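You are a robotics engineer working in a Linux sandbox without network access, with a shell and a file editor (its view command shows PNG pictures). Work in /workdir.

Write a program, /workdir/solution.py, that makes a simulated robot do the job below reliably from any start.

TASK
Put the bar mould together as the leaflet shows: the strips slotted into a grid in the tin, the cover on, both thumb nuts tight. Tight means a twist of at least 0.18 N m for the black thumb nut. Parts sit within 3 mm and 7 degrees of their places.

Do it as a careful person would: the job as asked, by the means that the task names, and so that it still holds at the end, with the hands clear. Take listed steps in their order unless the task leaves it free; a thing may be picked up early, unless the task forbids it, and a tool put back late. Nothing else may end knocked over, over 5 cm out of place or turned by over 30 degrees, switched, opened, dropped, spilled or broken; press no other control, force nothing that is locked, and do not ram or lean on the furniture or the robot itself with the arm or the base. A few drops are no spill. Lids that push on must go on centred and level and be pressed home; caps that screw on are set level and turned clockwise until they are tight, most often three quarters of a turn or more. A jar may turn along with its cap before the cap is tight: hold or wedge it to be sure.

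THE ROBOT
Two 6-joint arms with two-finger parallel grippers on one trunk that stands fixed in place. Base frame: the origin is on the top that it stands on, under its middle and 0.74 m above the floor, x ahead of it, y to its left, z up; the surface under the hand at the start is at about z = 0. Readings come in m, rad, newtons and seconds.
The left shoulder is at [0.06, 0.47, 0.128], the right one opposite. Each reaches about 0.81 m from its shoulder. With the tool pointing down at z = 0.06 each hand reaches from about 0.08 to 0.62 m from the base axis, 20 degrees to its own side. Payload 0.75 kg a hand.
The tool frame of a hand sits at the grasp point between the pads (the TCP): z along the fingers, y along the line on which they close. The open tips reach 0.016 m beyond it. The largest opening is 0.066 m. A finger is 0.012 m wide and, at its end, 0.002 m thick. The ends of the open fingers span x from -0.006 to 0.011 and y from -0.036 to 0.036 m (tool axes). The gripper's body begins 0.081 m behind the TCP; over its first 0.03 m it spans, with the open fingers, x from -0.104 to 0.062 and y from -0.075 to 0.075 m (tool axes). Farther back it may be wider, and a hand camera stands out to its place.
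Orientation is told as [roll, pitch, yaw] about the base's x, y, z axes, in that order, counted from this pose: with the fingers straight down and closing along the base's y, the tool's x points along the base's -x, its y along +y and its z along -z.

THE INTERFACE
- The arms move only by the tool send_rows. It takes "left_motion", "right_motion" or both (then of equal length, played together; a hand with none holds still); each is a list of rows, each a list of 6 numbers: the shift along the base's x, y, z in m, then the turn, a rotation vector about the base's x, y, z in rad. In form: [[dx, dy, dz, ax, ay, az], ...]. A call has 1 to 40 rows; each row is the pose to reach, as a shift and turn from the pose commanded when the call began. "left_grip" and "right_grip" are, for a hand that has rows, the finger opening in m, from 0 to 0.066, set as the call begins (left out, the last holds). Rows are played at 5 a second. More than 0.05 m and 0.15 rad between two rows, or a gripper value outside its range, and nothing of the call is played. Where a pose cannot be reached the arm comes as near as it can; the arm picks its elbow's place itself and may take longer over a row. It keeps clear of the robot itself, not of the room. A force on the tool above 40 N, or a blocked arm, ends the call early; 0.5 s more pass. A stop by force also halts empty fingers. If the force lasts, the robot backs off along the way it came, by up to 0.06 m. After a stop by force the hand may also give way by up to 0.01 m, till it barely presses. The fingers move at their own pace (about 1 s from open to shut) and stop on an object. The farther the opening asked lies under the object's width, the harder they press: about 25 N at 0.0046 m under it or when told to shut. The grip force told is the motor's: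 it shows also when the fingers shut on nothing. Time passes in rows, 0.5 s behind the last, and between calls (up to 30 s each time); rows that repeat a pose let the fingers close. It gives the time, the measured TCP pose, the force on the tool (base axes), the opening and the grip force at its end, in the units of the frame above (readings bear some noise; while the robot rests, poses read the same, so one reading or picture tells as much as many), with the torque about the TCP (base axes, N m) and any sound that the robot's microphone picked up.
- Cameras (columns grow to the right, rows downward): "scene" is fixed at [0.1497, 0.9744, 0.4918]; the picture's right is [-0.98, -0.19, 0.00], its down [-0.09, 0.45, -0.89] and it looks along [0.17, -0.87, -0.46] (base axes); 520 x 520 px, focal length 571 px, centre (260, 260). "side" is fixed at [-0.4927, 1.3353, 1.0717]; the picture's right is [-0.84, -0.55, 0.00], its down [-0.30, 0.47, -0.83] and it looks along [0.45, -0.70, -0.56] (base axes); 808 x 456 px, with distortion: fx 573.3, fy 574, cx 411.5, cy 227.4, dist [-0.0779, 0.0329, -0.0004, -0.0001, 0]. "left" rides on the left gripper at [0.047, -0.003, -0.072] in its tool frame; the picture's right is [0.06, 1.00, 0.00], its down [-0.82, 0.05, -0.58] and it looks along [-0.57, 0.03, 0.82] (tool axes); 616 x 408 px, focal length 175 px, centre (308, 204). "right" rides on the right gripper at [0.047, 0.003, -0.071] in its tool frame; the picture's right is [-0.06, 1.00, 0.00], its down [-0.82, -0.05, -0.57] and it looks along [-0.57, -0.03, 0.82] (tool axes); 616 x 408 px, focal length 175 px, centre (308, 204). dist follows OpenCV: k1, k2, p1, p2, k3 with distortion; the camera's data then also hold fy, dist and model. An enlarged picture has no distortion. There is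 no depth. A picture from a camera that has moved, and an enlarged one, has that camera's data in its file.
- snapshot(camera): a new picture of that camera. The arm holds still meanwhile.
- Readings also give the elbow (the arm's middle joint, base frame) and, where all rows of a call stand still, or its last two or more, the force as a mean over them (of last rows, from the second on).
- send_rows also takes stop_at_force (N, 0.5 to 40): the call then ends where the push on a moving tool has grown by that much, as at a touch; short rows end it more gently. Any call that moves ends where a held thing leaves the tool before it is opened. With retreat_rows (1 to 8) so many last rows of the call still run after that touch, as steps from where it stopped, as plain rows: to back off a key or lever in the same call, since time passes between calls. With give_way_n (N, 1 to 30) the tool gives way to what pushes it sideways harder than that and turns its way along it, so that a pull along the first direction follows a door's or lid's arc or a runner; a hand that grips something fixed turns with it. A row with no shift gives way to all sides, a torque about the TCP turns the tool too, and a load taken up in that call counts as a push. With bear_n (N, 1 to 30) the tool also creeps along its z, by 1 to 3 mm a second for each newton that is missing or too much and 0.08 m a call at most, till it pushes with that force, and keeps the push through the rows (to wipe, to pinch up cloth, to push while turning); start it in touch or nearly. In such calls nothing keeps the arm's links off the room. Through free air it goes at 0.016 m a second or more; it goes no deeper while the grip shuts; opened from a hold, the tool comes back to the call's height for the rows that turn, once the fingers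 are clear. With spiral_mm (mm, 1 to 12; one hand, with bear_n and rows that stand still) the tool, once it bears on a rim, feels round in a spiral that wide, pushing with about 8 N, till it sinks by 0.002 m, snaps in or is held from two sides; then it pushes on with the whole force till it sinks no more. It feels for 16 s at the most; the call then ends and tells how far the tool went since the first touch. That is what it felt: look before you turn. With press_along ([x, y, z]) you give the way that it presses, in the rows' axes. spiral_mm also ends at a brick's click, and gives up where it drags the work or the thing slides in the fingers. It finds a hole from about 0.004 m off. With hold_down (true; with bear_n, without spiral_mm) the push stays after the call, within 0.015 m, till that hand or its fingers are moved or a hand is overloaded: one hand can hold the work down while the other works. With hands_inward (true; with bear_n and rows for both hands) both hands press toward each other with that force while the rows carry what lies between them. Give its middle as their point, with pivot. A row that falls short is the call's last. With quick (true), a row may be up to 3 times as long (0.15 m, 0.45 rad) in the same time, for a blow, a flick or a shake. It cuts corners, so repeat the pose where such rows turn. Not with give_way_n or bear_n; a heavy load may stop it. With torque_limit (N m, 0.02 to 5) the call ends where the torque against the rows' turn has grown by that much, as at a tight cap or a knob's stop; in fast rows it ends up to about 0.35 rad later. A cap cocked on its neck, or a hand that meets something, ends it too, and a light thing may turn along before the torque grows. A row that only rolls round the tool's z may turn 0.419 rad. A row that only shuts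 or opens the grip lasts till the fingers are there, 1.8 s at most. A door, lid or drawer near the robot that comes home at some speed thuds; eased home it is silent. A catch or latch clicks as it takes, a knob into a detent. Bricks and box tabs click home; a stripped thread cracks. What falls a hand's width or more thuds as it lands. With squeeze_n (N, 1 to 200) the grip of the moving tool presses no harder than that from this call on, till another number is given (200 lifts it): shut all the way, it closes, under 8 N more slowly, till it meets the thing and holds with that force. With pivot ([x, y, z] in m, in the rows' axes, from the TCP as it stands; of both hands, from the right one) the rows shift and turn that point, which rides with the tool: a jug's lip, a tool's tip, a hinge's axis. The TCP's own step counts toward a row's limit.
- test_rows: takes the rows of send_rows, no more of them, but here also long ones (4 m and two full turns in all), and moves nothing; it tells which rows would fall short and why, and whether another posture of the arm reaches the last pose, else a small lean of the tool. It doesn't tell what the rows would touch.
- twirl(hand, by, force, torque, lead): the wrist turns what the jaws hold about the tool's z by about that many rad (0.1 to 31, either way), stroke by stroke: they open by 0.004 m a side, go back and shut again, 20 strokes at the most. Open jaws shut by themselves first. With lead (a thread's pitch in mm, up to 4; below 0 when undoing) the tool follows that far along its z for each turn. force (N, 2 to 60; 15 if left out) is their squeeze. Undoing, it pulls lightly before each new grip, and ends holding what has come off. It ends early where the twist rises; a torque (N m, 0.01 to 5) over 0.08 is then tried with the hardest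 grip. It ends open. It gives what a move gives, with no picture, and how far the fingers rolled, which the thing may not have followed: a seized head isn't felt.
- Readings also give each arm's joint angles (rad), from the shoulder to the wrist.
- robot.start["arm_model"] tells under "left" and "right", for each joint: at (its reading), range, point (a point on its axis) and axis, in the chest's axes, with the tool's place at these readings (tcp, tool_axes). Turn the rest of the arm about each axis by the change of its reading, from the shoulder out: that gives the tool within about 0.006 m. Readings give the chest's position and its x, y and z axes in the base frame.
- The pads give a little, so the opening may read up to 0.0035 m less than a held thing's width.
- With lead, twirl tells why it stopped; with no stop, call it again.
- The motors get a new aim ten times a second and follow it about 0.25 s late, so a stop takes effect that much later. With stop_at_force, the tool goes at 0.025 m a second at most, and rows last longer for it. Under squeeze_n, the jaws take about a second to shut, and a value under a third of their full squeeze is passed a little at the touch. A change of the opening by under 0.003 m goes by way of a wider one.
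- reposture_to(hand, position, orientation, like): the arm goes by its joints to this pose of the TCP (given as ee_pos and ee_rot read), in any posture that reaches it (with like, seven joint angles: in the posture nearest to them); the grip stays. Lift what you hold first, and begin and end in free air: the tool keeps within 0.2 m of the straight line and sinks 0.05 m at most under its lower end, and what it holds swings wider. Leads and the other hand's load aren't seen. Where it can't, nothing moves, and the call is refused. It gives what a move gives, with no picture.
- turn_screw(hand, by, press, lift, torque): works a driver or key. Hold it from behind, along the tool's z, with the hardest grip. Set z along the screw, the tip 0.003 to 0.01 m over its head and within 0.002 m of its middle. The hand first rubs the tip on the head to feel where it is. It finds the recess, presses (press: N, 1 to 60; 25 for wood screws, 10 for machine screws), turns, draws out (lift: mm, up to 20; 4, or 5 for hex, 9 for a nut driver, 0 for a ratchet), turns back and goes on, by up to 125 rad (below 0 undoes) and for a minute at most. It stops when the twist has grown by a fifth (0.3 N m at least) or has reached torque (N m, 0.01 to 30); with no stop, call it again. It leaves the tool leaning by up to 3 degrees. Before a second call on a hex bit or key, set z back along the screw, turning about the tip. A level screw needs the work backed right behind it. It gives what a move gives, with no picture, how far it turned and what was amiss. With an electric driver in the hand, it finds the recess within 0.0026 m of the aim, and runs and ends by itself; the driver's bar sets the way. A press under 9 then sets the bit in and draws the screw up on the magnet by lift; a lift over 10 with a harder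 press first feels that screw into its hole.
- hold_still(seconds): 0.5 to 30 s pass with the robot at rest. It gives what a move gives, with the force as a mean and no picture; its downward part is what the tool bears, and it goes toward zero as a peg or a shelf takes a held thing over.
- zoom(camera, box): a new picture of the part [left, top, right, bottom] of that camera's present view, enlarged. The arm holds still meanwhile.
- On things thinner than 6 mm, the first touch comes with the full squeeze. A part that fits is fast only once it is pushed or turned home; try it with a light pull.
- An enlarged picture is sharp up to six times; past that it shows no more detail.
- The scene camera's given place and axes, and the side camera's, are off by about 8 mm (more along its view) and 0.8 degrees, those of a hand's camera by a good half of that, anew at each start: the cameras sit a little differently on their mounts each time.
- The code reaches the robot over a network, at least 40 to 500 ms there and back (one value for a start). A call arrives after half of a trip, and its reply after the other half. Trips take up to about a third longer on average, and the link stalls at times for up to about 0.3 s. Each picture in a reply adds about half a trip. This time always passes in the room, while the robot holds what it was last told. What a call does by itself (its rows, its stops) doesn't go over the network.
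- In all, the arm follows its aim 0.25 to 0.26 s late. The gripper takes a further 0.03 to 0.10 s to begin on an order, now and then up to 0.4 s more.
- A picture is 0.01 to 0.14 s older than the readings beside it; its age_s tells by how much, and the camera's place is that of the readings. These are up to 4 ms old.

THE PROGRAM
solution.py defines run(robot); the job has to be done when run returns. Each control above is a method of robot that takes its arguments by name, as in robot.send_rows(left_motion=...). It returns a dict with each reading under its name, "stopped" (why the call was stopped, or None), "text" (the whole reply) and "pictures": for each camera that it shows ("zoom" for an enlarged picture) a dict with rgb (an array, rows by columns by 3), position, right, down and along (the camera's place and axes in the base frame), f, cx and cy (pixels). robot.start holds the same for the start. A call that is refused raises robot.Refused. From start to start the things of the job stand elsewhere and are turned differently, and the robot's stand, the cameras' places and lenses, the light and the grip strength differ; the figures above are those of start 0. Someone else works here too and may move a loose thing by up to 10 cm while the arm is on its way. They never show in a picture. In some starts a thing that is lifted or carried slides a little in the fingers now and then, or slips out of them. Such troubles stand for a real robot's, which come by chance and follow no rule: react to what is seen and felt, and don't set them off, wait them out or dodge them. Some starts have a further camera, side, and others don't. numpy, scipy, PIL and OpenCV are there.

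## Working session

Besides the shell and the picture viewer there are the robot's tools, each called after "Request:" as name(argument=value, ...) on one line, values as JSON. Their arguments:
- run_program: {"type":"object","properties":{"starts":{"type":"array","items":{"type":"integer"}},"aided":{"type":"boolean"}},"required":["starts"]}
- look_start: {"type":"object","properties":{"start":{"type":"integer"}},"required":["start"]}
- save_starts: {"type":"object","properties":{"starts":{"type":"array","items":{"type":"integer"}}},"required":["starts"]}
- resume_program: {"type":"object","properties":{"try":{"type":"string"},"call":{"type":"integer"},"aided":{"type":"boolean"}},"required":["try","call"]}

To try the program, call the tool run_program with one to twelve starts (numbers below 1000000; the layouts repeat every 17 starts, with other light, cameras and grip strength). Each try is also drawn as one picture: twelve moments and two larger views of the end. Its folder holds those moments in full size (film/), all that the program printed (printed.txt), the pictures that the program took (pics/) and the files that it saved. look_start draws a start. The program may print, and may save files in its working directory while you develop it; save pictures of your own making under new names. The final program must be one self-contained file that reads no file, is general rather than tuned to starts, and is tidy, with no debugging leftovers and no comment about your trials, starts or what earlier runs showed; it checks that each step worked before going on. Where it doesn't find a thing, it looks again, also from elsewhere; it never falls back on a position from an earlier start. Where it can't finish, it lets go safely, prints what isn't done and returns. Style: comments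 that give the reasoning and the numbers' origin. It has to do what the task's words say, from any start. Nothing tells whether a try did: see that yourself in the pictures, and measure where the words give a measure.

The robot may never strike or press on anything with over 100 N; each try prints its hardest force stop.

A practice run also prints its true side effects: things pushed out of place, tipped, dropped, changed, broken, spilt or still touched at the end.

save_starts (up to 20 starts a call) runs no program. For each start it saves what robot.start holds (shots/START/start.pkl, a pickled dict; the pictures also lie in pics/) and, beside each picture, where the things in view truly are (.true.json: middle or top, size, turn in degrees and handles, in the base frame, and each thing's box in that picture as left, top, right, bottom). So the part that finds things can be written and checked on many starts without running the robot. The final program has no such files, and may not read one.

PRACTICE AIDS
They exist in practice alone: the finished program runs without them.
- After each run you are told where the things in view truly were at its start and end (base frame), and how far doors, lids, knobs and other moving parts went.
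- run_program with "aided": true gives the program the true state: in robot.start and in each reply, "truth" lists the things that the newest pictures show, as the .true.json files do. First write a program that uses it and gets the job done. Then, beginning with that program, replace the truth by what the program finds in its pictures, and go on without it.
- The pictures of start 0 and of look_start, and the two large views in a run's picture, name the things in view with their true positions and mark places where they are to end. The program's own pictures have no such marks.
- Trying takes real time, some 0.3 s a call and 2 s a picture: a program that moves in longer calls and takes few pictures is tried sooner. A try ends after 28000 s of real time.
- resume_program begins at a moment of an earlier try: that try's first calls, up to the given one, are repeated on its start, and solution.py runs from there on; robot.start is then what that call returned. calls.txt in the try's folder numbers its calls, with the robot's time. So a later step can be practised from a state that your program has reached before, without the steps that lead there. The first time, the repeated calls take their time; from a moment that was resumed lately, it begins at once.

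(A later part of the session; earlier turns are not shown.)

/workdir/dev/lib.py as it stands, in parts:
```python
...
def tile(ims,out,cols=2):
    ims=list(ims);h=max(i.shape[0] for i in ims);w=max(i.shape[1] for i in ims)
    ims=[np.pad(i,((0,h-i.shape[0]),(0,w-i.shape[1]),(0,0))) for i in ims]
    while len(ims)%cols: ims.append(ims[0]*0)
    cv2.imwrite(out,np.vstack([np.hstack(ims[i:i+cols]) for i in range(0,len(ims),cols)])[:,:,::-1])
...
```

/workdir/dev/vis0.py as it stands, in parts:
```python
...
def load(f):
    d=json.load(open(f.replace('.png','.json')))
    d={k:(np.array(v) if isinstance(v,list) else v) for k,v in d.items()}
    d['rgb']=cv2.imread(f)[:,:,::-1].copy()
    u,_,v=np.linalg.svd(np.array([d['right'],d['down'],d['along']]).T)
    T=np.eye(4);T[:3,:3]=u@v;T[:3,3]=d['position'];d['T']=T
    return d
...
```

```bash
cd /workdir; cat src/70_job.py dev/wrap.py dev/aid.py
```

```text
# ---------------------------------------------------------------- the job

def doubt(x, y, z, roll, pitch, yaw):
    """Standard deviations given in mm and degrees."""
    return np.r_[np.array([x, y, z]) * MM, np.array([roll, pitch, yaw]) * DEG]


def pinch(point, yaw=0.0, lean=0.0, across=3.5 * MM):
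    """The hand pose that has the fingertips at this point; their middle is 3.5 mm off the axis."""
    return hand_pose(point, yaw, lean) @ frame([-across, 0, -FINGERTIP])


class Job:
    def __init__(self, robot):
        self.robot, self.belief = robot, Belief()
        self.arms = [Arm(robot, side, self.belief) for side in ("left", "right")]
        self.near, self.far = self.arms
        self.tin = Thing(self.belief, "tin", tin_edges())
        self.strips = [Thing(self.belief, f"strip {n + 1}", strip_edges(LONG if n < 3 else SHORT))
                       for n in range(8)]

    # ---- strips

    def put_strip(self, strip, seat, lean):
        arm, tin = self.near, self.tin
        # Midway between two slots, so that the fingers fit into a cell of the grid.
        grip = pinch([-PITCH / 2, 0, -12 * MM], 0, lean)
        arm.go(raised(strip.pose() @ grip, 80 * MM), grip=20 * MM)
        arm.go(raised(strip.pose() @ grip, 30 * MM))
        arm.see(arm.look(), strip)
        arm.go(raised(strip.pose() @ grip, 16 * MM), step=8 * MM)
        arm.go(strip.pose() @ grip, step=5 * MM)
        arm.see(arm.look(), strip)
        arm.grip(0)
        # The pads draw the strip into their plane; within it the strip stays as it stood.
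        off = untwist(grip @ inv(arm.pose()) @ strip.pose()) * [1, 0, 1, 0, 1, 0]
        strip.put(arm.pose() @ inv(grip) @ twist(off), doubt(0.7, 0.4, 0.5, 0.4, 0.4, 0.5), arm)
        arm.go(raised(arm.pose(), 25 * MM), step=8 * MM)
        arm.go(raised(arm.pose(), 45 * MM))
        self.belief.fade(strip, 1, doubt(1, 0.2, 1, 0.1, 1, 0.2))
        arm.see(arm.look(), strip)

        def goal(height):
            return raised(tin.pose() @ seat, height) @ inv(strip.local())

        arm.go(goal(70 * MM))
        arm.go(goal(48 * MM))
        picture = arm.look()
        arm.see(picture, tin)
        self.belief.fade(strip, 1, doubt(1, 0.2, 1, 0.1, 1, 0.2))
        arm.see(picture, strip)
        arm.approach(goal(STRIP_HIGH + 3 * MM), 0.8 * MM)
        for height in (22 * MM, 10 * MM, -2 * MM):
            arm.go(goal(height), step=3 * MM, touching=True)
        picture = arm.look()
        arm.see(picture, tin)
        self.belief.fade(strip, 1, doubt(1, 0.2, 1, 0.1, 1, 0.2))
        arm.see(picture, strip)
        arm.grip(12 * MM)
        strip.put(tin.pose() @ seat, doubt(1, 1, 2, 1, 1, 0.5), tin)
        arm.go(raised(arm.pose(), 30 * MM), step=8 * MM)
        arm.go(raised(arm.pose(), 50 * MM))
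        picture = arm.look()
        arm.see(picture, tin)
        arm.see(picture, strip)

    def put_strips(self):
        for n, strip in enumerate(self.strips):
            if n < 3:
                self.put_strip(strip, upright([0, (1 - n) * PITCH, SEATED]), 20 * DEG)
            else:
                self.put_strip(strip, upright([(n - 5) * PITCH, 0, SEATED], -np.pi / 2), 0)
import pickle,time,traceback,os
np.set_printoptions(precision=2,suppress=True,linewidth=200)
LOG=[];OUT=open('trace.txt','w');OVER=[]
def say(*a): print('#%d'%(len(LOG)-1),*a,file=OUT,flush=True)
class Rec:
    def __init__(s,robot): s.r=robot; s.start=robot.start; s.Refused=robot.Refused; s.truth={}; s.keep('start',{},robot.start)
    def keep(s,name,kw,r):
        d={k:v for k,v in r.items() if k!='pictures'}
        d['pictures']={c:{k:v for k,v in p.items() if k!='rgb'} for c,p in r.get('pictures',{}).items()}
        LOG.append((name,kw,d))
        if r.get('truth'): s.truth=r['truth']
        if r.get('stopped'): say('STOPPED',name,r['stopped'])
        odd=[l for l in r.get('text','').split('\n') if not l.startswith(('clock','left_','right_','chest','left joints','right joints','taken','1.5','stopped')) and 'times; it has' not in l and l.strip()]
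        if odd and name!='start': say('TEXT',name,' | '.join(odd)[:600])
    def __getattr__(s,name):
        def f(**kw):
            r=getattr(s.r,name)(**kw); s.keep(name,kw,r); return r
        return f
def _draw(picture,E,T,good):
    if not hasattr(picture,'marks'): picture.marks=[];picture.call=len(LOG)-1;OVER.append(picture)
    picture.marks.append((picture.project(carry(T,outline(E,inv(T)[:3,3])[:,:3])),good))
def _flush(keep=0):
    while len(OVER)>keep:
        p=OVER.pop(0);im=np.clip(p.rgb,0,255).astype(np.uint8)
        for px,good in p.marks:
            for u,g in zip(px,good):
                if abs(u).max()<4000: cv2.circle(im,tuple(int(x) for x in u*16),12,(0,255,0) if g else (255,0,0),-1,cv2.LINE_AA,4)
        cv2.imwrite('ov%04d.jpg'%p.call,im[:,:,::-1],[1,92])
_see=Arm.see
def _see2(s,picture,thing,edges=None,*a,**k):
    f=_see(s,picture,thing,edges,*a,**k);E=thing.edges if edges is None else edges
    cr=E[:,9]==CREASE
    say('see',s.side[0],thing.name,'OK' if f.taken else 'NO','%d/%d'%(f.good.sum(),f.shown.sum()),'cr %d/%d'%(f.good[cr].sum(),f.shown[cr].sum()) if cr.any() else '','tw',f.twist*1000,'st',s.belief[thing]*1000)
    _draw(picture,E,f.pose,f.good);_flush(1);return f
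Arm.see=_see2
_go=Arm.go
def _go2(s,goal,*a,**k):
    r=_go(s,goal,*a,**k);say('go',s.side[0],goal[:3,3]*1000,'off',gap(goal,s.pose())*1000,'F',s.reply[s.side+'_force'],'w',s.opening);return r
Arm.go=_go2
_grip=Arm.grip
def _grip2(s,o,*a,**k):
    r=_grip(s,o,*a,**k);say('grip',s.side[0],o,'w',s.opening,s.reply[s.side+'_finger_force']);return r
Arm.grip=_grip2
def tr(robot,name):
    for t in robot.truth:
        if name in t['name']: say('   truth',t['name'],t['centre'],t['yaw'],t['tilt'],t['foot_top_z'])
_run=globals().get('run')
def run(robot):
    robot=Rec(robot);t0=time.time()
    try: (globals().get('experiment') or _run)(robot)
    except Exception:
        say(traceback.format_exc());print(traceback.format_exc()[-700:])
    finally:
        _flush();pickle.dump(LOG,open('log.pkl','wb'));print('calls',len(LOG),'real %.0f'%(time.time()-t0))
class _P(pickle.Pickler):
    def persistent_id(s,o):
        if isinstance(o,Rec): return 'robot'
        if isinstance(o,type) and globals().get(o.__name__) is o and o.__name__ in('Job','Arm','Belief','Thing','Chain','Strip','Cover','Nut','Part'): return o.__name__
def checkpoint(job,name):
    _P(open('ck_%s.pkl'%name,'wb')).dump((job,len(LOG)-1));say('CHECKPOINT',name,'clock',job.near.reply['clock'],job.far.reply['clock'])
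def restore(robot,path):
    class U(pickle.Unpickler):
        def persistent_load(s,i): return robot if i=='robot' else globals()[i]
    return U(open(path,'rb')).load()[0]
def aided_setup(robot):
    job=Job(robot);A,R,B,tin=job.near,job.far,job.belief,job.tin
    st=sorted([t for t in robot.start['truth'] if 'slotted' in t['name']],key=lambda t:t['centre'][0])
    x0=min(t['centre'][0] for t in st if 'long' in t['name']);y0=st[0]['centre'][1]
    C=np.array([x0+.126,y0-.265,0])
    if R.pose()[1,3]>-.3: R.go(hand_pose([.33,-.3,.25]))
    tin.put(upright(C+[0,0,RIM],np.pi/2),[.003,.003,.0005,.001,.001,.01])
    A.go(hand_pose(C+[0,0,.2]),grip=WIDE_OPEN)
    p=A.look(fingers=True);say('cal',A.calibrate(p),B[A.skew]*1000);A.hide_fingers(p);A.see(p,tin)
    for yaw,lean,off in((0,0,(-.01,0,.13)),(90,20,(0,0,.14)),(-60,15,(0,0,.16))):
        A.go(hand_pose(C+off,yaw*DEG,lean*DEG));A.see(A.look(),tin)
    for i,s in enumerate(job.strips): s.put(upright([x0+i*RACK_PITCH,y0,RACK_TOP],np.pi/2),[.003,.003,.0005,.02,.003,.01])
    A.go(hand_pose([C[0]-.03,y0,.2]));p=A.look()
    for s in job.strips: A.see(p,s)
    return job
def closeup(A,point,size,log=None):
    c=carry(inv(A.camera()),point);u=c[:2]/c[2]*175.4+[308,204];w=np.clip(size/c[2]*175.4,103,400)
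    box=np.round(np.r_[u-[w/2,w/3.02],u+[w/2,w/3.02]]);box[[0,2]]-=min(box[0],0)+max(box[2]-616,0);box[[1,3]]-=min(box[1],0)+max(box[3]-408,0)
    p=A.look([int(b) for b in box],fingers=True)
    if log is not None: log.append((len(LOG)-1,p.rgb.astype(np.uint8),p.f,p.centre,A.camera(),point))
    return p
```

```bash
cd /workdir; cat dev/e10.py dev/e11.py dev/e12.py dev/e13.py dev/lib.py tmp/m1.py
```

```text
def T(robot,name,k=0): return [t for t in robot.truth if name in t['name']][k]
def experiment(robot):
    job=restore(robot,'/workdir/runs/013_start2/ck_relay.pkl');A,R,tin,B=job.near,job.far,job.tin,job.belief
    A.take(robot.start);R.take(robot.start);tin.edges=tin_edges()
    nuts=[dict(centre=[.251,.202,.008]),dict(centre=[.191,.079,.008])]
    cover=Thing(B,'cover',cover_edges());cover.put(upright([.229,-.1,PLATE],-70*DEG),doubt(3,3,.2,.05,.05,2))
    def pick(arm,grip):
        arm.go(raised(cover.pose()@grip,.1),grip=.04);p=arm.look();loc(arm);arm.see(p,cover)
        arm.go(raised(cover.pose()@grip,.035));p=arm.look()
        if norm(T(robot,'cover')['centre'][:2]-cover.pose()[:2,3])>.01:
            say('moved');arm.go(raised(arm.pose(),.06));loc(arm);return pick(arm,grip)
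        arm.see(p,cover)
        arm.go(cover.pose()@grip,step=.006);arm.see(arm.look(),cover)
        arm.grip(0)
        off = untwist(grip @ inv(arm.pose()) @ cover.pose()) * [1, 0, 1, 0, 1, 0]
        cover.put(arm.pose() @ inv(grip) @ twist(off), doubt(1,1,1,1,1,1), arm)
        arm.see(arm.look(),cover)
        B.renew(arm.load,[.015]*4+[0])
        arm.go(raised(arm.pose(), 30 * MM), step=8 * MM);arm.go(raised(arm.pose(), 30 * MM))
        B.fade(cover,1,doubt(1,.5,1,1,1,.3));arm.see(arm.look(),cover);tr(robot,'cover');say('believe',cover.pose()[:3,3]*1000)
    def release(arm,carrier=None):
        arm.grip(.04);P=cover.pose();B.renew(arm.load,[0]*5);cover.put(P,doubt(2,2,3,1,1,1),carrier)
        arm.go(raised(arm.pose(), 30 * MM), step=8 * MM);arm.go(raised(arm.pose(), 60 * MM));arm.see(arm.look(),cover);tr(robot,'cover')
    def loc(arm):
        t=T(robot,'cover');cover.put(upright([*t['centre'][:2],PLATE],(t['yaw']%180-180)*DEG),doubt(3,3,.2,.05,.05,2))
    pick(A,pinch([0,0,HANDLE_TOP-.016],0,-10*DEG))
    seat=upright([0,0,PLATE],np.pi);goal=lambda h,d=(0,0,0):shifted(tin.pose()@seat,np.array(d)+[0,0,h])@inv(cover.local())
    A.go(raised(A.pose(),.05))
    for d in((-.06,.05,0),(.04,-.05,0)):
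        A.go(goal(.05,d));p=A.look();B.fade(cover,1,doubt(.5,.1,.5,.1,.5,.1));A.see(p,cover);A.see(p,tin,least=.1);tr(robot,'cover');say('believe',cover.pose()[:3,3]*1000,B[A.load]*1000)
    A.approach(goal(STUD_HIGH+.003),.0008);A.see(A.look(),cover);tr(robot,'cover');say('miss',untwist(inv(tin.pose()@seat)@cover.pose())*1000)
    for h in(.011,-.004): A.go(goal(h),step=.003,touching=True)
    A.see(A.look(),cover);say('miss',untwist(inv(tin.pose()@seat)@cover.pose())*1000)
    release(A,tin);say('miss',untwist(inv(tin.pose()@seat)@cover.pose())*1000)
    job.cover=cover;job.nut_places=[t['centre'] for t in nuts];checkpoint(job,'cover')
    nut_test(robot,job)
def nut_test(robot,job):
    A,R,tin,B,cover=job.near,job.far,job.tin,job.belief,job.cover;shots=[]
    for sg in(1,-1):
        P=carry(tin.pose(),[sg*STUD,0,0])
        for yaw,lean,off in((0,0,(.02,0,.08)),(0,-20,(.0,0,.07)),(0,20,(0,0,.06))):
            A.go(hand_pose(P+off,yaw*DEG,lean*DEG));A.see(A.look(),cover);closeup(A,P+[0,0,.008],.05,shots);shots[-1]+=(tin.pose(),)
    pickle.dump(shots,open('shots.pkl','wb'))
    nut=Thing(B,'nut',nut_edges());nut.put(upright([*job.nut_places[0][:2],0]),doubt(3,3,.3,.05,.05,.1))
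    grip=hand_pose([0,0,.004+FINGERTIP])
    A.go(raised(A.pose(),.05))
    A.go(raised(nut.pose()@grip,.1),grip=.044);A.see(A.look(),nut,least=.3)
    A.go(raised(nut.pose()@grip,.035));A.see(A.look(),nut,least=.3)
    A.go(raised(nut.pose()@grip,.012),step=.006);A.go(nut.pose()@grip,step=.004);A.see(A.look(),nut,least=.3)
    A.grip(0)
    off = untwist(grip @ inv(A.pose()) @ nut.pose()) * [1, 0, 1, 0, 1, 0]
    nut.put(A.pose() @ inv(grip) @ twist(off), doubt(1,1,1,.5,1,.1), A)
    A.go(raised(A.pose(), 30 * MM), step=8 * MM);A.go(raised(A.pose(), 70 * MM));A.see(A.look(),nut,least=.3);say('in hand',nut.local()[:3,3]*1000)
    seat=upright([STUD,0,PLATE],-np.pi/2);goal=lambda h:raised(tin.pose()@seat,h)@inv(nut.local())
    A.go(goal(.05));p=A.look();A.see(p,cover,least=.3);A.see(p,nut,least=.3);say('in hand',nut.local()[:3,3]*1000)
    A.approach(goal(STUD_HIGH-PLATE+.003),.0006)
    say('miss',untwist(inv(tin.pose()@seat)@nut.pose())*1000);tr(robot,'thumb');tr(robot,'tin')
    closeup(A,nut.pose()[:3,3],.05,shots)
    job.nut=nut;checkpoint(job,'nut')
    A.go(goal(STUD_HIGH-PLATE-.005),step=.002,touching=True);say('miss',untwist(inv(tin.pose()@seat)@nut.pose())*1000);tr(robot,'thumb')
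    closeup(A,nut.pose()[:3,3],.05,shots);tr(robot,'thumb')
    for k in range(5):
        r=robot.twirl(hand='left',by=20,force=15,torque=.3,lead=1);A.take(r);say(r['stopped'],A.opening,A.reply['left_force'],A.reply['left_torque'],'hand',untwist(inv(tin.pose()@seat)@A.pose())[:3]*1000,A.angles)
        closeup(A,carry(tin.pose()@seat,[0,0,.015]),.05,shots);tr(robot,'thumb')
        if r['stopped']: break
    pickle.dump(shots,open('shots.pkl','wb'))
def experiment(robot):
    job=restore(robot,'/workdir/runs/015_start2/ck_cover.pkl');job.near.take(robot.start);job.far.take(robot.start)
    nut_test(robot,job)
def nut_test(robot,job):
    A,R,tin,B,cover=job.near,job.far,job.tin,job.belief,job.cover;shots=[]
    nut=Thing(B,'nut',nut_edges());nut.put(upright([*job.nut_places[0][:2],0]),doubt(3,3,.3,.05,.05,.1))
    grip=hand_pose([0,0,.004+FINGERTIP])
    A.go(raised(A.pose(),.05))
    A.go(raised(nut.pose()@grip,.1),grip=.044);A.see(A.look(),nut,least=.3)
    A.go(raised(nut.pose()@grip,.035));A.see(A.look(),nut,least=.3)
    A.go(raised(nut.pose()@grip,.012),step=.006);A.go(nut.pose()@grip,step=.004);A.see(A.look(),nut,least=.3)
    A.grip(0)
    off = untwist(grip @ inv(A.pose()) @ nut.pose()) * [1, 0, 1, 0, 1, 0]
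    nut.put(A.pose() @ inv(grip) @ twist(off), doubt(1,1,1,.5,1,.1), A)
    A.go(raised(A.pose(), 30 * MM), step=8 * MM);A.go(raised(A.pose(), 70 * MM));A.see(A.look(),nut,least=.3);say('in hand',nut.local()[:3,3]*1000)
    seat=upright([STUD,0,PLATE],-np.pi/2);goal=lambda h:raised(tin.pose()@seat,h)@inv(nut.local())
    A.go(goal(.05));p=A.look();A.see(p,cover,least=.3);A.see(p,nut,least=.3);say('in hand',nut.local()[:3,3]*1000)
    A.approach(goal(STUD_HIGH-PLATE+.003),.0006)
    say('miss',untwist(inv(tin.pose()@seat)@nut.pose())*1000);tr(robot,'thumb');tr(robot,'tin')
    closeup(A,nut.pose()[:3,3],.05,shots)
    job.nut=nut;checkpoint(job,'nut')
    A.go(goal(STUD_HIGH-PLATE-.010),step=.002,touching=True);say('miss',untwist(inv(tin.pose()@seat)@nut.pose())*1000);tr(robot,'thumb')
    A.look();tr(robot,'thumb')
    A.grip(.036)
    def state(n): say(n,'stop',A.reply['stopped'],'w',A.opening,A.reply['left_finger_force'],A.reply['left_force'],A.reply['left_torque'],'hand',untwist(inv(tin.pose()@seat)@A.pose())[:3]*1000,'q6 %.2f'%A.angles[5],A.reply['clock'])
    def roll(q6,sink=0,step=.3,**o):
        by=A.angles[5]-q6;n=int(abs(by)/step)+1;ax=A.command[:3,2]
        A.send([np.r_[ax*sink*k/n,ax*by*k/n] for k in range(1,n+1)],**o);state('roll')
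    state('open')
    for k in range(9):
        roll(2.85)
        A.send([[0]*6],0,squeeze_n=15);state('shut')
        roll(-2.85,.0009,torque_limit=.12)
        st=A.reply['stopped']
        if st: break
        A.send([[0]*6],.036);A.look();tr(robot,'thumb')
    robot.hold_still(seconds=1);state('held');A.look();tr(robot,'thumb');checkpoint(job,'down')
    A.send([[0]*6],.036);roll(1.5);A.send([[0]*6],0);state('shut')
    for k in range(6): roll(A.angles[5]-.03,0,.015)
    A.send([[0]*6],.036);A.look();tr(robot,'thumb')
    r=robot.twirl(hand='left',by=3,force=15,torque=.3,lead=1);A.take(r);state('twirl');A.look();tr(robot,'thumb')
    pickle.dump(shots,open('shots.pkl','wb'))
def experiment(robot):
    job=restore(robot,'/workdir/runs/017_start2/ck_down.pkl');A,tin=job.near,job.tin;A.take(robot.start)
    seat=upright([STUD,0,PLATE],-np.pi/2)
    def state(n): say(n,'stop',A.reply['stopped'],'w',A.opening,A.reply['left_finger_force'],A.reply['left_force'],A.reply['left_torque'],'hand',untwist(inv(tin.pose()@seat)@A.pose())[:3]*1000,'q6 %.2f'%A.angles[5],A.reply['clock'])
    def roll(q6,sink=0,step=.3,**o):
        by=A.angles[5]-q6;n=int(abs(by)/step)+1;ax=A.command[:3,2]
        A.send([np.r_[ax*sink*k/n,ax*by*k/n] for k in range(1,n+1)],**o);state('roll')
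    for k in range(6):
        roll(2.85)
        A.send([[0]*6],0,squeeze_n=15);state('shut')
        roll(-2.85,.0009,torque_limit=.22)
        st=A.reply['stopped']
        if st: break
        A.send([[0]*6],.036);A.look();tr(robot,'thumb')
    A.take(robot.hold_still(seconds=1));state('held');A.look();tr(robot,'thumb');checkpoint(job,'down')
    A.send([[0]*6],.036);state('open');roll(1.5);A.send([[0]*6],0,squeeze_n=200);state('shut');A.look();tr(robot,'thumb')
    for k in range(8):
        roll(A.angles[5]-.02,0,.01)
        if k%3==1: A.look();tr(robot,'thumb')
        if abs(A.reply['left_torque'][2])>.33: break
    A.send([[0]*6],.036);A.look();tr(robot,'thumb');state('open')
    r=robot.twirl(hand='left',by=3,force=15,torque=.3,lead=1);A.take(r);state('twirl');A.look();tr(robot,'thumb')
def experiment(robot):
    job=Job(robot);A,R,B,tin=job.near,job.far,job.belief,job.tin;views=[]
    st=sorted([t for t in robot.start['truth'] if 'slotted' in t['name']],key=lambda t:t['centre'][0])
    x0=min(t['centre'][0] for t in st if 'long' in t['name']);y0=st[0]['centre'][1]
    C=np.array([x0+.126,y0-.265,0])
    def view(arm,pose,cal=False,see=True):
        arm.go(pose,grip=WIDE_OPEN,step=.04);p=arm.look(fingers=True)
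        if cal: say('cal',arm.calibrate(p))
        arm.hide_fingers(p);before=arm.camera()
        if see: arm.see(p,tin)
        views.append(dict(side=arm.side,angles=arm.angles,other=(R if arm is A else A).angles,rgb=p.rgb.astype(np.uint8),hidden=p.hidden,f=p.f,centre=p.centre,before=before,truth=robot.truth))
    tin.put(upright(C+[0,0,RIM],np.pi/2),[.003,.003,.0005,.001,.001,.01])
    R.go(hand_pose([.3,-.42,.25]),step=.04)
    view(A,hand_pose([.3,.2,.25],-90*DEG,15*DEG),cal=True)
    view(A,hand_pose(C+[-.01,0,.15]))
    view(A,hand_pose([.3,.5,.25],-90*DEG,15*DEG))
    view(A,hand_pose([.25,.35,.25],0,35*DEG))
    view(A,hand_pose([.28,.08,.25],-90*DEG,0*DEG))
    A.go(hand_pose([.3,.42,.25]),step=.04)
    view(R,hand_pose([.28,-.08,.25],90*DEG,0*DEG),cal=True)
    view(R,hand_pose([.3,-.2,.25],90*DEG,15*DEG))
    job.views=views;job.C=C;job.truth0=robot.start['truth'];checkpoint(job,'survey')
"""dev: load src/*.py into one namespace"""
import glob,sys,os,pickle,json
_root=os.path.dirname(os.path.dirname(os.path.abspath(__file__)))
for _f in sorted(glob.glob(_root+'/src/*.py')):
    exec(compile(open(_f).read(),_f,'exec'),globals())
np.set_printoptions(precision=4,suppress=True,linewidth=170)
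def loadpic(f):
    d=json.load(open(f.replace('.png','.json')))
    d={k:(np.array(v) if isinstance(v,list) else v) for k,v in d.items()}
    d['rgb']=cv2.imread(f)[:,:,::-1].copy();d['file']=f
    return d
def loadrun(d):
    """log entries with rgb put back"""
    L=pickle.load(open(d+'/log.pkl','rb'))
    files=sorted(f for f in glob.glob(d+'/pics/*.png') if not f.split('/')[-1].startswith('000_'))
    for c,p in L[0][2]['pictures'].items(): p['rgb']=cv2.imread(d+'/pics/000_%s.png'%c)[:,:,::-1].copy()
    k=0
    for n,kw,r in L[1:]:
        for c,p in r.get('pictures',{}).items():
            p['rgb']=cv2.imread(files[k])[:,:,::-1].copy();p['file']=files[k];k+=1
    return L
def overlay(picture,items,sc=1,gamma=1.0):
    """items: (edges, pose in camera, good or None)"""
    im=(np.clip(picture.rgb/255,0,1)**gamma*255).astype(np.uint8)
    if sc!=1: im=cv2.resize(im,None,fx=sc,fy=sc,interpolation=cv2.INTER_CUBIC if sc>1 else cv2.INTER_AREA)
    for E,T,good in items:
        px=picture.project(carry(T,outline(E,inv(T)[:3,3])[:,:3]))
        for i,u in enumerate(px):
            if abs(u).max()<4000:
                c=(255,255,0) if good is None else (0,255,0) if good[i] else (255,0,0)
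                cv2.circle(im,tuple(int(x) for x in((u+.5)*sc-.5)*16),16,c,-1,cv2.LINE_AA,4)
    return im
def tile(ims,out,cols=2):
    ims=list(ims);h=max(i.shape[0] for i in ims);w=max(i.shape[1] for i in ims)
    ims=[np.pad(i,((0,h-i.shape[0]),(0,w-i.shape[1]),(0,0))) for i in ims]
    while len(ims)%cols: ims.append(ims[0]*0)
    cv2.imwrite(out,np.vstack([np.hstack(ims[i:i+cols]) for i in range(0,len(ims),cols)])[:,:,::-1])
class Replay:
    """serves logged pictures"""
    def __init__(s,L): s.start=L[0][2];s.L=L;s.queue=[]
    def zoom(s,**kw): return s.queue.pop(0)
    snapshot=zoom
def truth_pose(t):
    return upright(t['centre'],t['yaw']*DEG)
def restore(path,robot=None):
    class U(pickle.Unpickler):
        def persistent_load(s,i): return robot if i=='robot' else globals()[i]
    return U(open(path,'rb')).load()[0]
def aspicture(v):
    p=Picture.__new__(Picture);p.rgb=v['rgb'].astype(np.float32);p.hidden=v['hidden'].copy();p.f=v['f'];p.centre=v['centre'];p.size=np.array(p.rgb.shape[1::-1]);return p
import sys; sys.path.insert(0,'dev')
from lib import *
ims=[]
X,Y=np.meshgrid(np.arange(.7,-.1,-.002),np.arange(.72,-.45,-.002),indexing='ij')
for n in (103,107,109):
    job=restore('runs/019_start%d/ck_survey.pkl'%n)
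    out=np.zeros(X.shape+(3,),np.float32)
    for v in job.views:
        arm=job.near if v['side']=='left' else job.far;p=aspicture(v);cam=arm.camera(v['angles'])
        P=np.stack([X,Y,X*0+.008],-1);px=p.project(carry(inv(cam),P))
        ok=p.inside(px)&(norm((P-cam[:3,3])[...,:2],axis=-1)<cam[2,3]*1.0)
        out[ok]=p.colours(px)[ok]
    ims.append(out.astype(np.uint8))
    r,g,b=np.moveaxis(cv2.GaussianBlur(out,(0,0),1)+12,-1,0)
    f=np.stack([np.log(r/b)/.6,(np.log(g/b)-np.log(r/g)+.15)/.4,np.log(r/b)*0],-1)
    ims.append((np.clip(f,0,1)*255).astype(np.uint8))
tile(ims[::2]+ims[1::2],'tmp/a.png',3)
```

View /workdir/start0/pics/000_scene.png

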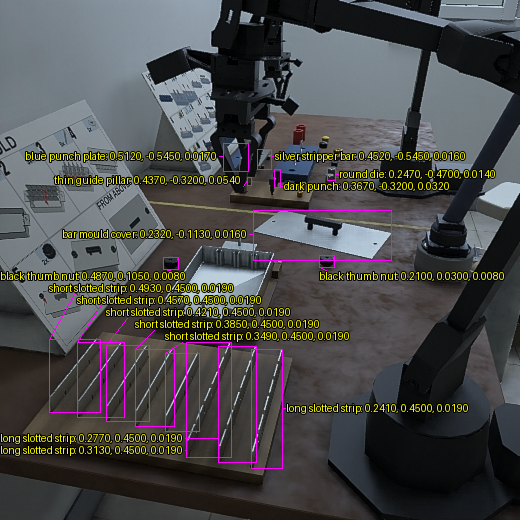

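```bash
cd /workdir; ls runs shots; ls runs/019_start102; python3 - <<'P'
import pickle,json,glob
for s in range(17):
    try:
        fs=glob.glob(f'shots/{s}/pics/*scene.true.json')
        t=json.load(open(fs[0]))
    except Exception as e: print(s,e);continue
    if s==0: print(json.dumps(t)[:2500])
P
```

```text
runs:
002_start0
003_start1
004_start0
005_start10
005_start11
005_start2
006_start10
006_start2
007_start2
008_start12
008_start5
008_start7
009_start2
010_start12
010_start5
010_start7
011_start1
011_start10
011_start2
012_start2
013_start2
014_start2
015_start2
016_start2
017_start2
018_start2
019_start102
019_start103
019_start104
019_start105
019_start106
019_start107
019_start108
019_start109
019_start110

shots:
0
1
10
11
12
13
14
15
16
2
3
4
5
6
7
8
9
calls.txt
ck_survey.pkl
film
film.png
log.pkl
ov0003.jpg
ov0005.jpg
ov0007.jpg
ov0009.jpg
ov0011.jpg
ov0014.jpg
ov0016.jpg
pics
printed.txt
solution.py
trace.txt
{"time_s": 0.0, "things": [{"name": "long slotted strip", "centre": [0.241, 0.45, 0.019], "size": [0.191, 0.002, 0.03], "yaw": -90.0, "tilt": 0, "foot_top_z": [0.004, 0.034], "box": [251, 349, 282, 468]}, {"name": "long slotted strip", "centre": [0.277, 0.45, 0.019], "size": [0.191, 0.002, 0.03], "yaw": -90.0, "tilt": 0, "foot_top_z": [0.004, 0.034], "box": [218, 346, 256, 462]}, {"name": "long slotted strip", "centre": [0.313, 0.45, 0.019], "size": [0.191, 0.002, 0.03], "yaw": -90.0, "tilt": 0, "foot_top_z": [0.004, 0.034], "box": [186, 342, 231, 457]}, {"name": "short slotted strip", "centre": [0.349, 0.45, 0.019], "size": [0.127, 0.002, 0.03], "yaw": -90.0, "tilt": 0, "foot_top_z": [0.004, 0.034], "box": [165, 353, 199, 431]}, {"name": "short slotted strip", "centre": [0.385, 0.45, 0.019], "size": [0.127, 0.002, 0.03], "yaw": -90.0, "tilt":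 0, "foot_top_z": [0.004, 0.034], "box": [135, 349, 174, 426]}, {"name": "short slotted strip", "centre": [0.421, 0.45, 0.019], "size": [0.127, 0.002, 0.03], "yaw": -90.0, "tilt": 0, "foot_top_z": [0.004, 0.034], "box": [106, 345, 149, 421]}, {"name": "short slotted strip", "centre": [0.457, 0.45, 0.019], "size": [0.127, 0.002, 0.03], "yaw": -90.0, "tilt": 0, "foot_top_z": [0.004, 0.034], "box": [77, 342, 124, 417]}, {"name": "short slotted strip", "centre": [0.493, 0.45, 0.019], "size": [0.127, 0.002, 0.03], "yaw": -90.0, "tilt": 0, "foot_top_z": [0.004, 0.034], "box": [49, 339, 100, 412]}, {"name": "bar mould cover", "centre": [0.232, -0.113, 0.016], "size": [0.256, 0.136, 0.032], "yaw": 164.0, "tilt": 0, "foot_top_z": [0.0, 0.032], "box": [253, 210, 391, 260]}, {"name": "black thumb nut", "centre": [0.21, 0.03, 0.008], "size": [0.027, 0.026, 0.016], "yaw": 109.0, "tilt": 0, "foot_top_z": [0.0, 0.016], "box": [319, 255, 334, 267]}, {"name": "black thumb nut", "centre": [0.487, 0.105, 0.008], "size": [0.027, 0.026, 0.016], "yaw": 39.0, "tilt": 0, "foot_top_z": [0.0, 0.016], "box": [163, 257, 178, 269]}, {"name": "silver stripper bar", "centre": [0.452, -0.545, 0.016], "size": [0.156, 0.028, 0.008], "yaw": -90.0, "tilt": 0, "foot_top_z": [0.012, 0.02], "box": [257, 149, 271, 169]}, {"name": "thin guide pillar", "centre": [0.437, -0.32, 0.054], "size": [0.014, 0.014, 0.099], "yaw": -90.0, "tilt": 0, "foot_top_z": [0.004, 0.103], "box": [247, 177, 251, 185]}, {"name": "dark punch", "centre": [0.367, -0.32, 0.032], "size": [0.016, 0.016, 0.056], "yaw": -90.0, "tilt": 0, "foot_top_z": [0.004, 0.06], "box": [274, 169, 280,
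```

```bash
cd /workdir; python3 - <<'P'
import pickle,json,glob
for s in range(17):
    th={}
    for f in glob.glob(f'shots/{s}/pics/*.true.json'):
        for t in json.load(open(f))['things']: th[(t['name'],tuple(t['centre']))]=t
    T=list(th.values())
    st=pickle.load(open(f'shots/{s}/start.pkl','rb'))
    L=sorted([t['centre'] for t in T if 'long' in t['name']])
    print(s,'s1',L[0][:2],'cover',[(t['centre'][:2],t['yaw']) for t in T if 'cover' in t['name']],'nuts',[t['centre'][:2] for t in T if 'thumb' in t['name']],'L',[round(x,2) for x in st['left_ee_pos']],'R',[round(x,2) for x in st['right_ee_pos']],list(st['pictures']))
    if s in(0,7): print(sorted(set(t['name'] for t in T)))
    print('    kit maxy',max([(t['centre'][1],t['name'],t['centre'][0],t['foot_top_z'][1]) for t in T if not any(k in t['name'] for k in('strip','cover','thumb','tin'))] or [0]))
P
python3 tmp/m1.py
```

```text
0 s1 [0.241, 0.45] cover [([0.232, -0.113], 164.0)] nuts [[0.21, 0.03], [0.487, 0.105]] L [0.3, 0.33, 0.27] R [0.4, -0.47, 0.2] ['scene', 'right', 'left', 'side']
['bar mould cover', 'black thumb nut', 'blue punch plate', 'dark punch', 'long slotted strip', 'round die', 'short slotted strip', 'silver stripper bar', 'thin guide pillar']
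    kit maxy (-0.32, 'thin guide pillar', 0.437, 0.103)
1 s1 [0.241, 0.45] cover [([0.37, -0.118], 173.0)] nuts [[0.161, 0.216], [0.496, 0.137]] L [0.3, 0.34, 0.35] R [0.29, 0.0, 0.22] ['scene', 'right', 'left', 'side']
    kit maxy (-0.26, 'thick guide pillar', 0.437, 0.103)
2 s1 [0.241, 0.4] cover [([0.308, -0.135], -1.0)] nuts [[0.251, 0.202], [0.191, 0.079]] L [0.31, 0.39, 0.32] R [0.4, -0.47, 0.2] ['scene', 'right', 'left', 'side']
    kit maxy (-0.31, 'thick guide pillar', 0.437, 0.103)
3 s1 [0.241, 0.4] cover [([0.243, -0.135], -14.0)] nuts [[0.194, 0.134], [0.457, -0.128]] L [0.26, 0.38, 0.33] R [0.29, 0.0, 0.22] ['scene', 'right', 'left', 'side']
    kit maxy (0.093, 'leaflet', 0.633, 0.265)
4 s1 [0.241, 0.4] cover [([0.363, -0.156], 3.0)] nuts [[0.489, 0.234], [0.422, -0.024]] L [0.31, 0.46, 0.26] R [0.4, -0.47, 0.2] ['scene', 'right', 'left', 'side']
    kit maxy (-0.31, 'thick guide pillar', 0.437, 0.103)
5 s1 [0.241, 0.4] cover [([0.201, -0.153], 157.0)] nuts [[0.14, 0.346], [0.228, 0.026]] L [0.32, 0.43, 0.25] R [0.4, -0.47, 0.2] ['scene', 'right', 'left', 'side']
    kit maxy (-0.31, 'thick guide pillar', 0.437, 0.103)
6 s1 [0.241, 0.4] cover [([0.37, -0.169], -2.0)] nuts [[0.161, 0.049], [0.444, -0.035]] L [0.31, 0.44, 0.26] R [0.4, -0.47, 0.2] ['scene', 'right', 'left', 'side']
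    kit maxy (-0.31, 'thick guide pillar', 0.437, 0.103)
7 s1 [0.241, 0.4] cover [([0.442, -0.158], 12.0)] nuts [[0.036, 0.265], [0.233, 0.185]] L [0.26, 0.33, 0.35] R [0.4, -0.47, 0.2] ['scene', 'right', 'left', 'side']
['bar mould cover', 'black thumb nut', 'brass stop pin', 'dark punch', 'long slotted strip', 'short slotted strip', 'thick guide pillar', 'thin guide pillar']
    kit maxy (-0.31, 'thick guide pillar', 0.437, 0.103)
8 s1 [0.241, 0.45] cover [([0.253, -0.098], -139.0)] nuts [[0.241, 0.21], [0.481, 0.179]] L [0.27, 0.39, 0.35] R [0.4, -0.47, 0.2] ['scene', 'right', 'left', 'side']
    kit maxy (-0.32, 'thin guide pillar', 0.437, 0.103)
9 s1 [0.241, 0.4] cover [([0.248, -0.127], 163.0)] nuts [[0.471, 0.087], [0.241, 0.103]] L [0.31, 0.46, 0.25] R [0.4, -0.47, 0.2] ['scene', 'right', 'left', 'side']
    kit maxy (-0.31, 'thick guide pillar', 0.437, 0.103)
10 s1 [0.191, 0.5] cover [([0.279, -0.049], -164.0)] nuts [[0.191, 0.214], [0.435, 0.169]] L [0.32, 0.43, 0.25] R [0.4, -0.47, 0.2] ['scene', 'right', 'left', 'side']
    kit maxy (-0.27, 'thin guide pillar', 0.387, 0.103)
11 s1 [0.241, 0.5] cover [([0.363, -0.041], 16.0)] nuts [[0.204, 0.416], [0.168, 0.329]] L [0.39, 0.41, 0.28] R [0.4, -0.47, 0.2] ['scene', 'right', 'left', 'side']
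    kit maxy (-0.27, 'thin guide pillar', 0.437, 0.103)
12 s1 [0.241, 0.4] cover [([0.227, -0.112], 166.0)] nuts [[0.177, 0.087], [0.483, 0.074]] L [0.29, 0.3, 0.32] R [0.4, -0.47, 0.2] ['scene', 'right', 'left', 'side']
    kit maxy (-0.31, 'thick guide pillar', 0.437, 0.103)
13 s1 [0.241, 0.4] cover [([0.439, -0.163], 6.0)] nuts [[0.342, -0.039], [0.155, 0.289]] L [0.37, 0.45, 0.29] R [0.4, -0.47, 0.2] ['scene', 'right', 'left', 'side']
    kit maxy (-0.31, 'thick guide pillar', 0.437, 0.103)
14 s1 [0.191, 0.4] cover [([0.232, -0.081], -179.0)] nuts [[0.282, -0.195], [0.103, 0.153]] L [0.29, 0.41, 0.3] R [0.4, -0.47, 0.2] ['scene', 'right', 'left', 'side']
    kit maxy (-0.31, 'thick guide pillar', 0.387, 0.103)
15 s1 [0.241, 0.4] cover [([0.346, -0.134], 161.0)] nuts [[0.199, 0.044], [0.142, 0.242]] L [0.33, 0.47, 0.26] R [0.4, -0.47, 0.2] ['scene', 'right', 'left', 'side']
    kit maxy (-0.31, 'thick guide pillar', 0.437, 0.103)
16 s1 [0.241, 0.4] cover [([0.389, -0.147], 2.0)] nuts [[0.231, -0.019], [0.217, 0.198]] L [0.34, 0.49, 0.25] R [0.4, -0.47, 0.2] ['scene', 'right', 'left', 'side']
    kit maxy (-0.31, 'thick guide pillar', 0.437, 0.103)
```

View /workdir/tmp/a.png

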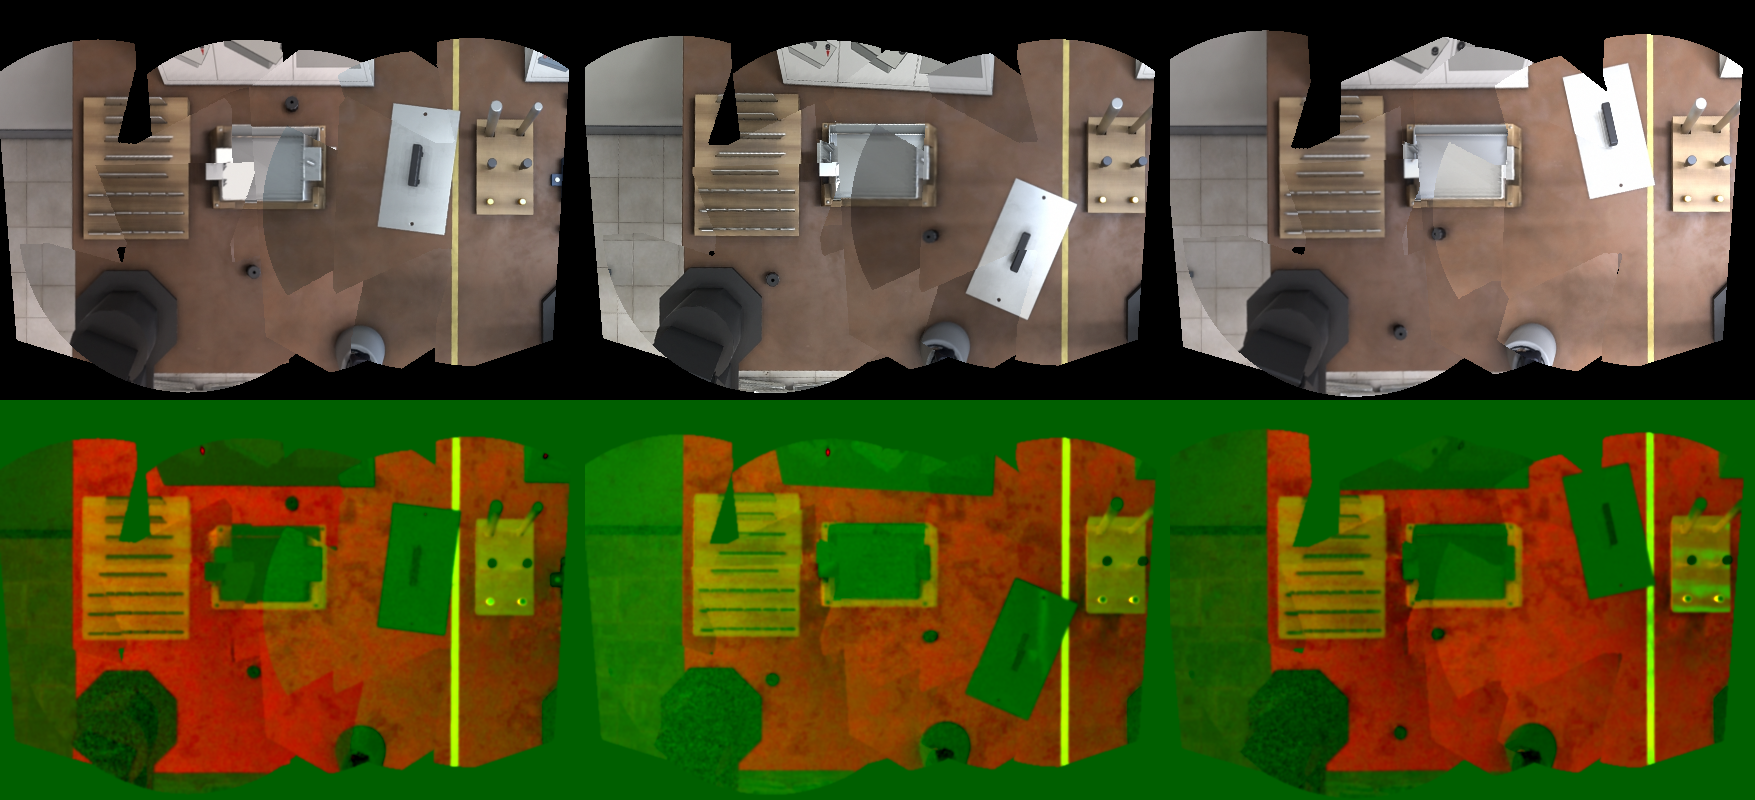

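```bash
cd /workdir; ls runs/*/shots.pkl; python3 - <<'P'
import sys; sys.path.insert(0,'dev')
from lib import *
import glob
f=sorted(glob.glob('runs/*/shots.pkl'))
for x in f: print(x,len(pickle.load(open(x,'rb'))))
S=pickle.load(open([x for x in f if len(pickle.load(open(x,'rb')))>=6][0],'rb'))
tile([s[1] for s in S[:6]],'tmp/a.png',3)
P
cat runs/018_start2/trace.txt | cut -c1-220 | tail -40
```

```text
runs/011_start1/shots.pkl
runs/011_start10/shots.pkl
runs/011_start2/shots.pkl
runs/012_start2/shots.pkl
runs/016_start2/shots.pkl
runs/017_start2/shots.pkl
runs/011_start1/shots.pkl 10
runs/011_start10/shots.pkl 10
runs/011_start2/shots.pkl 10
runs/012_start2/shots.pkl 5
runs/016_start2/shots.pkl 7
runs/017_start2/shots.pkl 1
#6 roll stop None w 0.0359 0.1 [5.7, -5.6, 3.5] [0.03, 0.17, -0.01] hand [-2.11 -4.18 18.28] q6 2.83 295.7
#7 shut stop None w 0.0254 12.7 [-1.4, -0.8, 0.9] [-0.2, -0.3, -0.04] hand [ 0.05 -1.31 17.8 ] q6 2.83 297.5
#8 roll stop None w 0.0255 12.9 [-0.2, 1.1, -0.5] [0.04, -0.2, 0.01] hand [ 0.55  0.57 18.39] q6 -2.84 304.0
#10    truth black thumb nut [0.366, 0.249, 0.053] -52.0 0 [0.045, 0.061]
#10    truth black thumb nut [0.191, 0.079, 0.008] 57.0 0 [0.0, 0.016]
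#11 roll stop None w 0.0361 0.1 [-2.1, 1.2, 0.3] [-0.05, -0.04, 0.0] hand [-2.77 -2.77 18.33] q6 2.84 310.0
#12 shut stop None w 0.0251 13.1 [0.6, 0.8, 3.0] [-0.09, 0.11, 0.0] hand [-0.52 -0.45 18.28] q6 2.85 311.8
#13 STOPPED send_rows stopped in row 8 (left hand): the torque grew by the amount asked; the commanded pose is now the measured one
#13 roll stop stopped in row 8 (left hand): the torque grew by the amount asked; the commanded pose is now the measured one w 0.0227 13.6 [-2.6, 2.2, -0.3] [-0.1, 0.17, -0.11] hand [-8.76 -1.2  17.79] q6 0.94 314.6
#14 held stop None w 0.0225 13.2 [-0.3, 0.0, 0.2] [0.1, 0.03, -0.09] hand [-8.98 -1.55 17.8 ] q6 0.94 316.3
#15    truth black thumb nut [0.368, 0.25, 0.052] -121.0 0 [0.044, 0.06]
#15    truth black thumb nut [0.191, 0.079, 0.008] 57.0 0 [0.0, 0.016]
#15 CHECKPOINT down clock 316.3 131.5
#16 open stop None w 0.0355 0.0 [0.2, 0.6, 2.1] [0.16, 0.13, -0.04] hand [-8.54 -0.22 18.39] q6 0.95 317.8
#17 roll stop None w 0.0355 0.0 [-4.9, 1.0, -1.2] [-0.09, -0.17, 0.02] hand [-11.54  -5.15  18.52] q6 1.50 318.9
#18 shut stop None w 0.0218 33.3 [-1.8, -0.4, 0.5] [-0.26, -0.26, -0.02] hand [-8.43 -5.57 19.94] q6 1.50 320.1
#19    truth black thumb nut [0.366, 0.25, 0.052] -120.0 0 [0.044, 0.06]
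#19    truth black thumb nut [0.191, 0.079, 0.008] 57.0 0 [0.0, 0.016]
#20 roll stop None w 0.0215 33.1 [2.7, -4.0, -0.1] [-0.01, -0.03, -0.07] hand [-8.34 -5.67 20.07] q6 1.49 321.7
#21 roll stop None w 0.0215 33.2 [1.5, -2.9, 1.9] [-0.13, -0.23, -0.02] hand [-8.58 -5.57 19.89] q6 1.48 323.1
#22    truth black thumb nut [0.366, 0.25, 0.052] -120.0 0 [0.044, 0.06]
#22    truth black thumb nut [0.191, 0.079, 0.008] 57.0 0 [0.0, 0.016]
#23 roll stop None w 0.0212 32.5 [0.0, -2.0, 4.4] [-0.07, -0.27, 0.06] hand [-8.9  -5.92 19.89] q6 1.46 324.8
#24 roll stop None w 0.021 32.9 [0.6, -3.2, 2.7] [-0.04, -0.2, 0.1] hand [-9.1  -5.92 19.84] q6 1.45 326.1
#25 roll stop None w 0.0207 32.9 [-0.4, -2.5, 3.5] [-0.06, -0.24, 0.05] hand [-9.38 -5.86 19.85] q6 1.42 327.4
#26    truth black thumb nut [0.366, 0.25, 0.052] -121.0 0 [0.044, 0.06]
#26    truth black thumb nut [0.191, 0.079, 0.008] 57.0 0 [0.0, 0.016]
#27 roll stop None w 0.0203 32.9 [-3.9, 0.0, 1.3] [-0.14, -0.29, 0.12] hand [-9.43 -5.96 19.75] q6 1.40 329.1
#28 roll stop None w 0.0205 33.4 [-1.2, -1.7, 2.8] [-0.05, -0.24, 0.13] hand [-9.48 -5.96 19.75] q6 1.39 330.5
#29 roll stop None w 0.0205 32.2 [-4.1, 0.6, 1.6] [-0.13, -0.32, 0.2] hand [-9.64 -5.84 19.76] q6 1.38 331.8
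#30    truth black thumb nut [0.366, 0.25, 0.052] -121.0 0 [0.044, 0.06]
#30    truth black thumb nut [0.191, 0.079, 0.008] 57.0 0 [0.0, 0.016]
#32    truth black thumb nut [0.366, 0.25, 0.052] -121.0 0 [0.044, 0.06]
#32    truth black thumb nut [0.191, 0.079, 0.008] 57.0 0 [0.0, 0.016]
#32 open stop None w 0.0364 0.1 [-1.1, 0.5, 0.3] [0.1, 0.02, 0.01] hand [-9.59 -5.64 19.86] q6 1.38 333.7
#33 STOPPED twirl the grip shut on nothing
#33 TEXT twirl fingers rolled: 1.501 | strokes: 2
#33 twirl stop the grip shut on nothing w 0.0133 33.0 [-2.3, 1.7, 2.2] [-0.15, -0.16, 0.08] hand [-8.9  14.75 17.22] q6 -0.48 375.7
#34    truth black thumb nut [0.367, 0.248, 0.052] -129.0 0 [0.044, 0.06]
#34    truth black thumb nut [0.191, 0.079, 0.008] 57.0 0 [0.0, 0.016]
```

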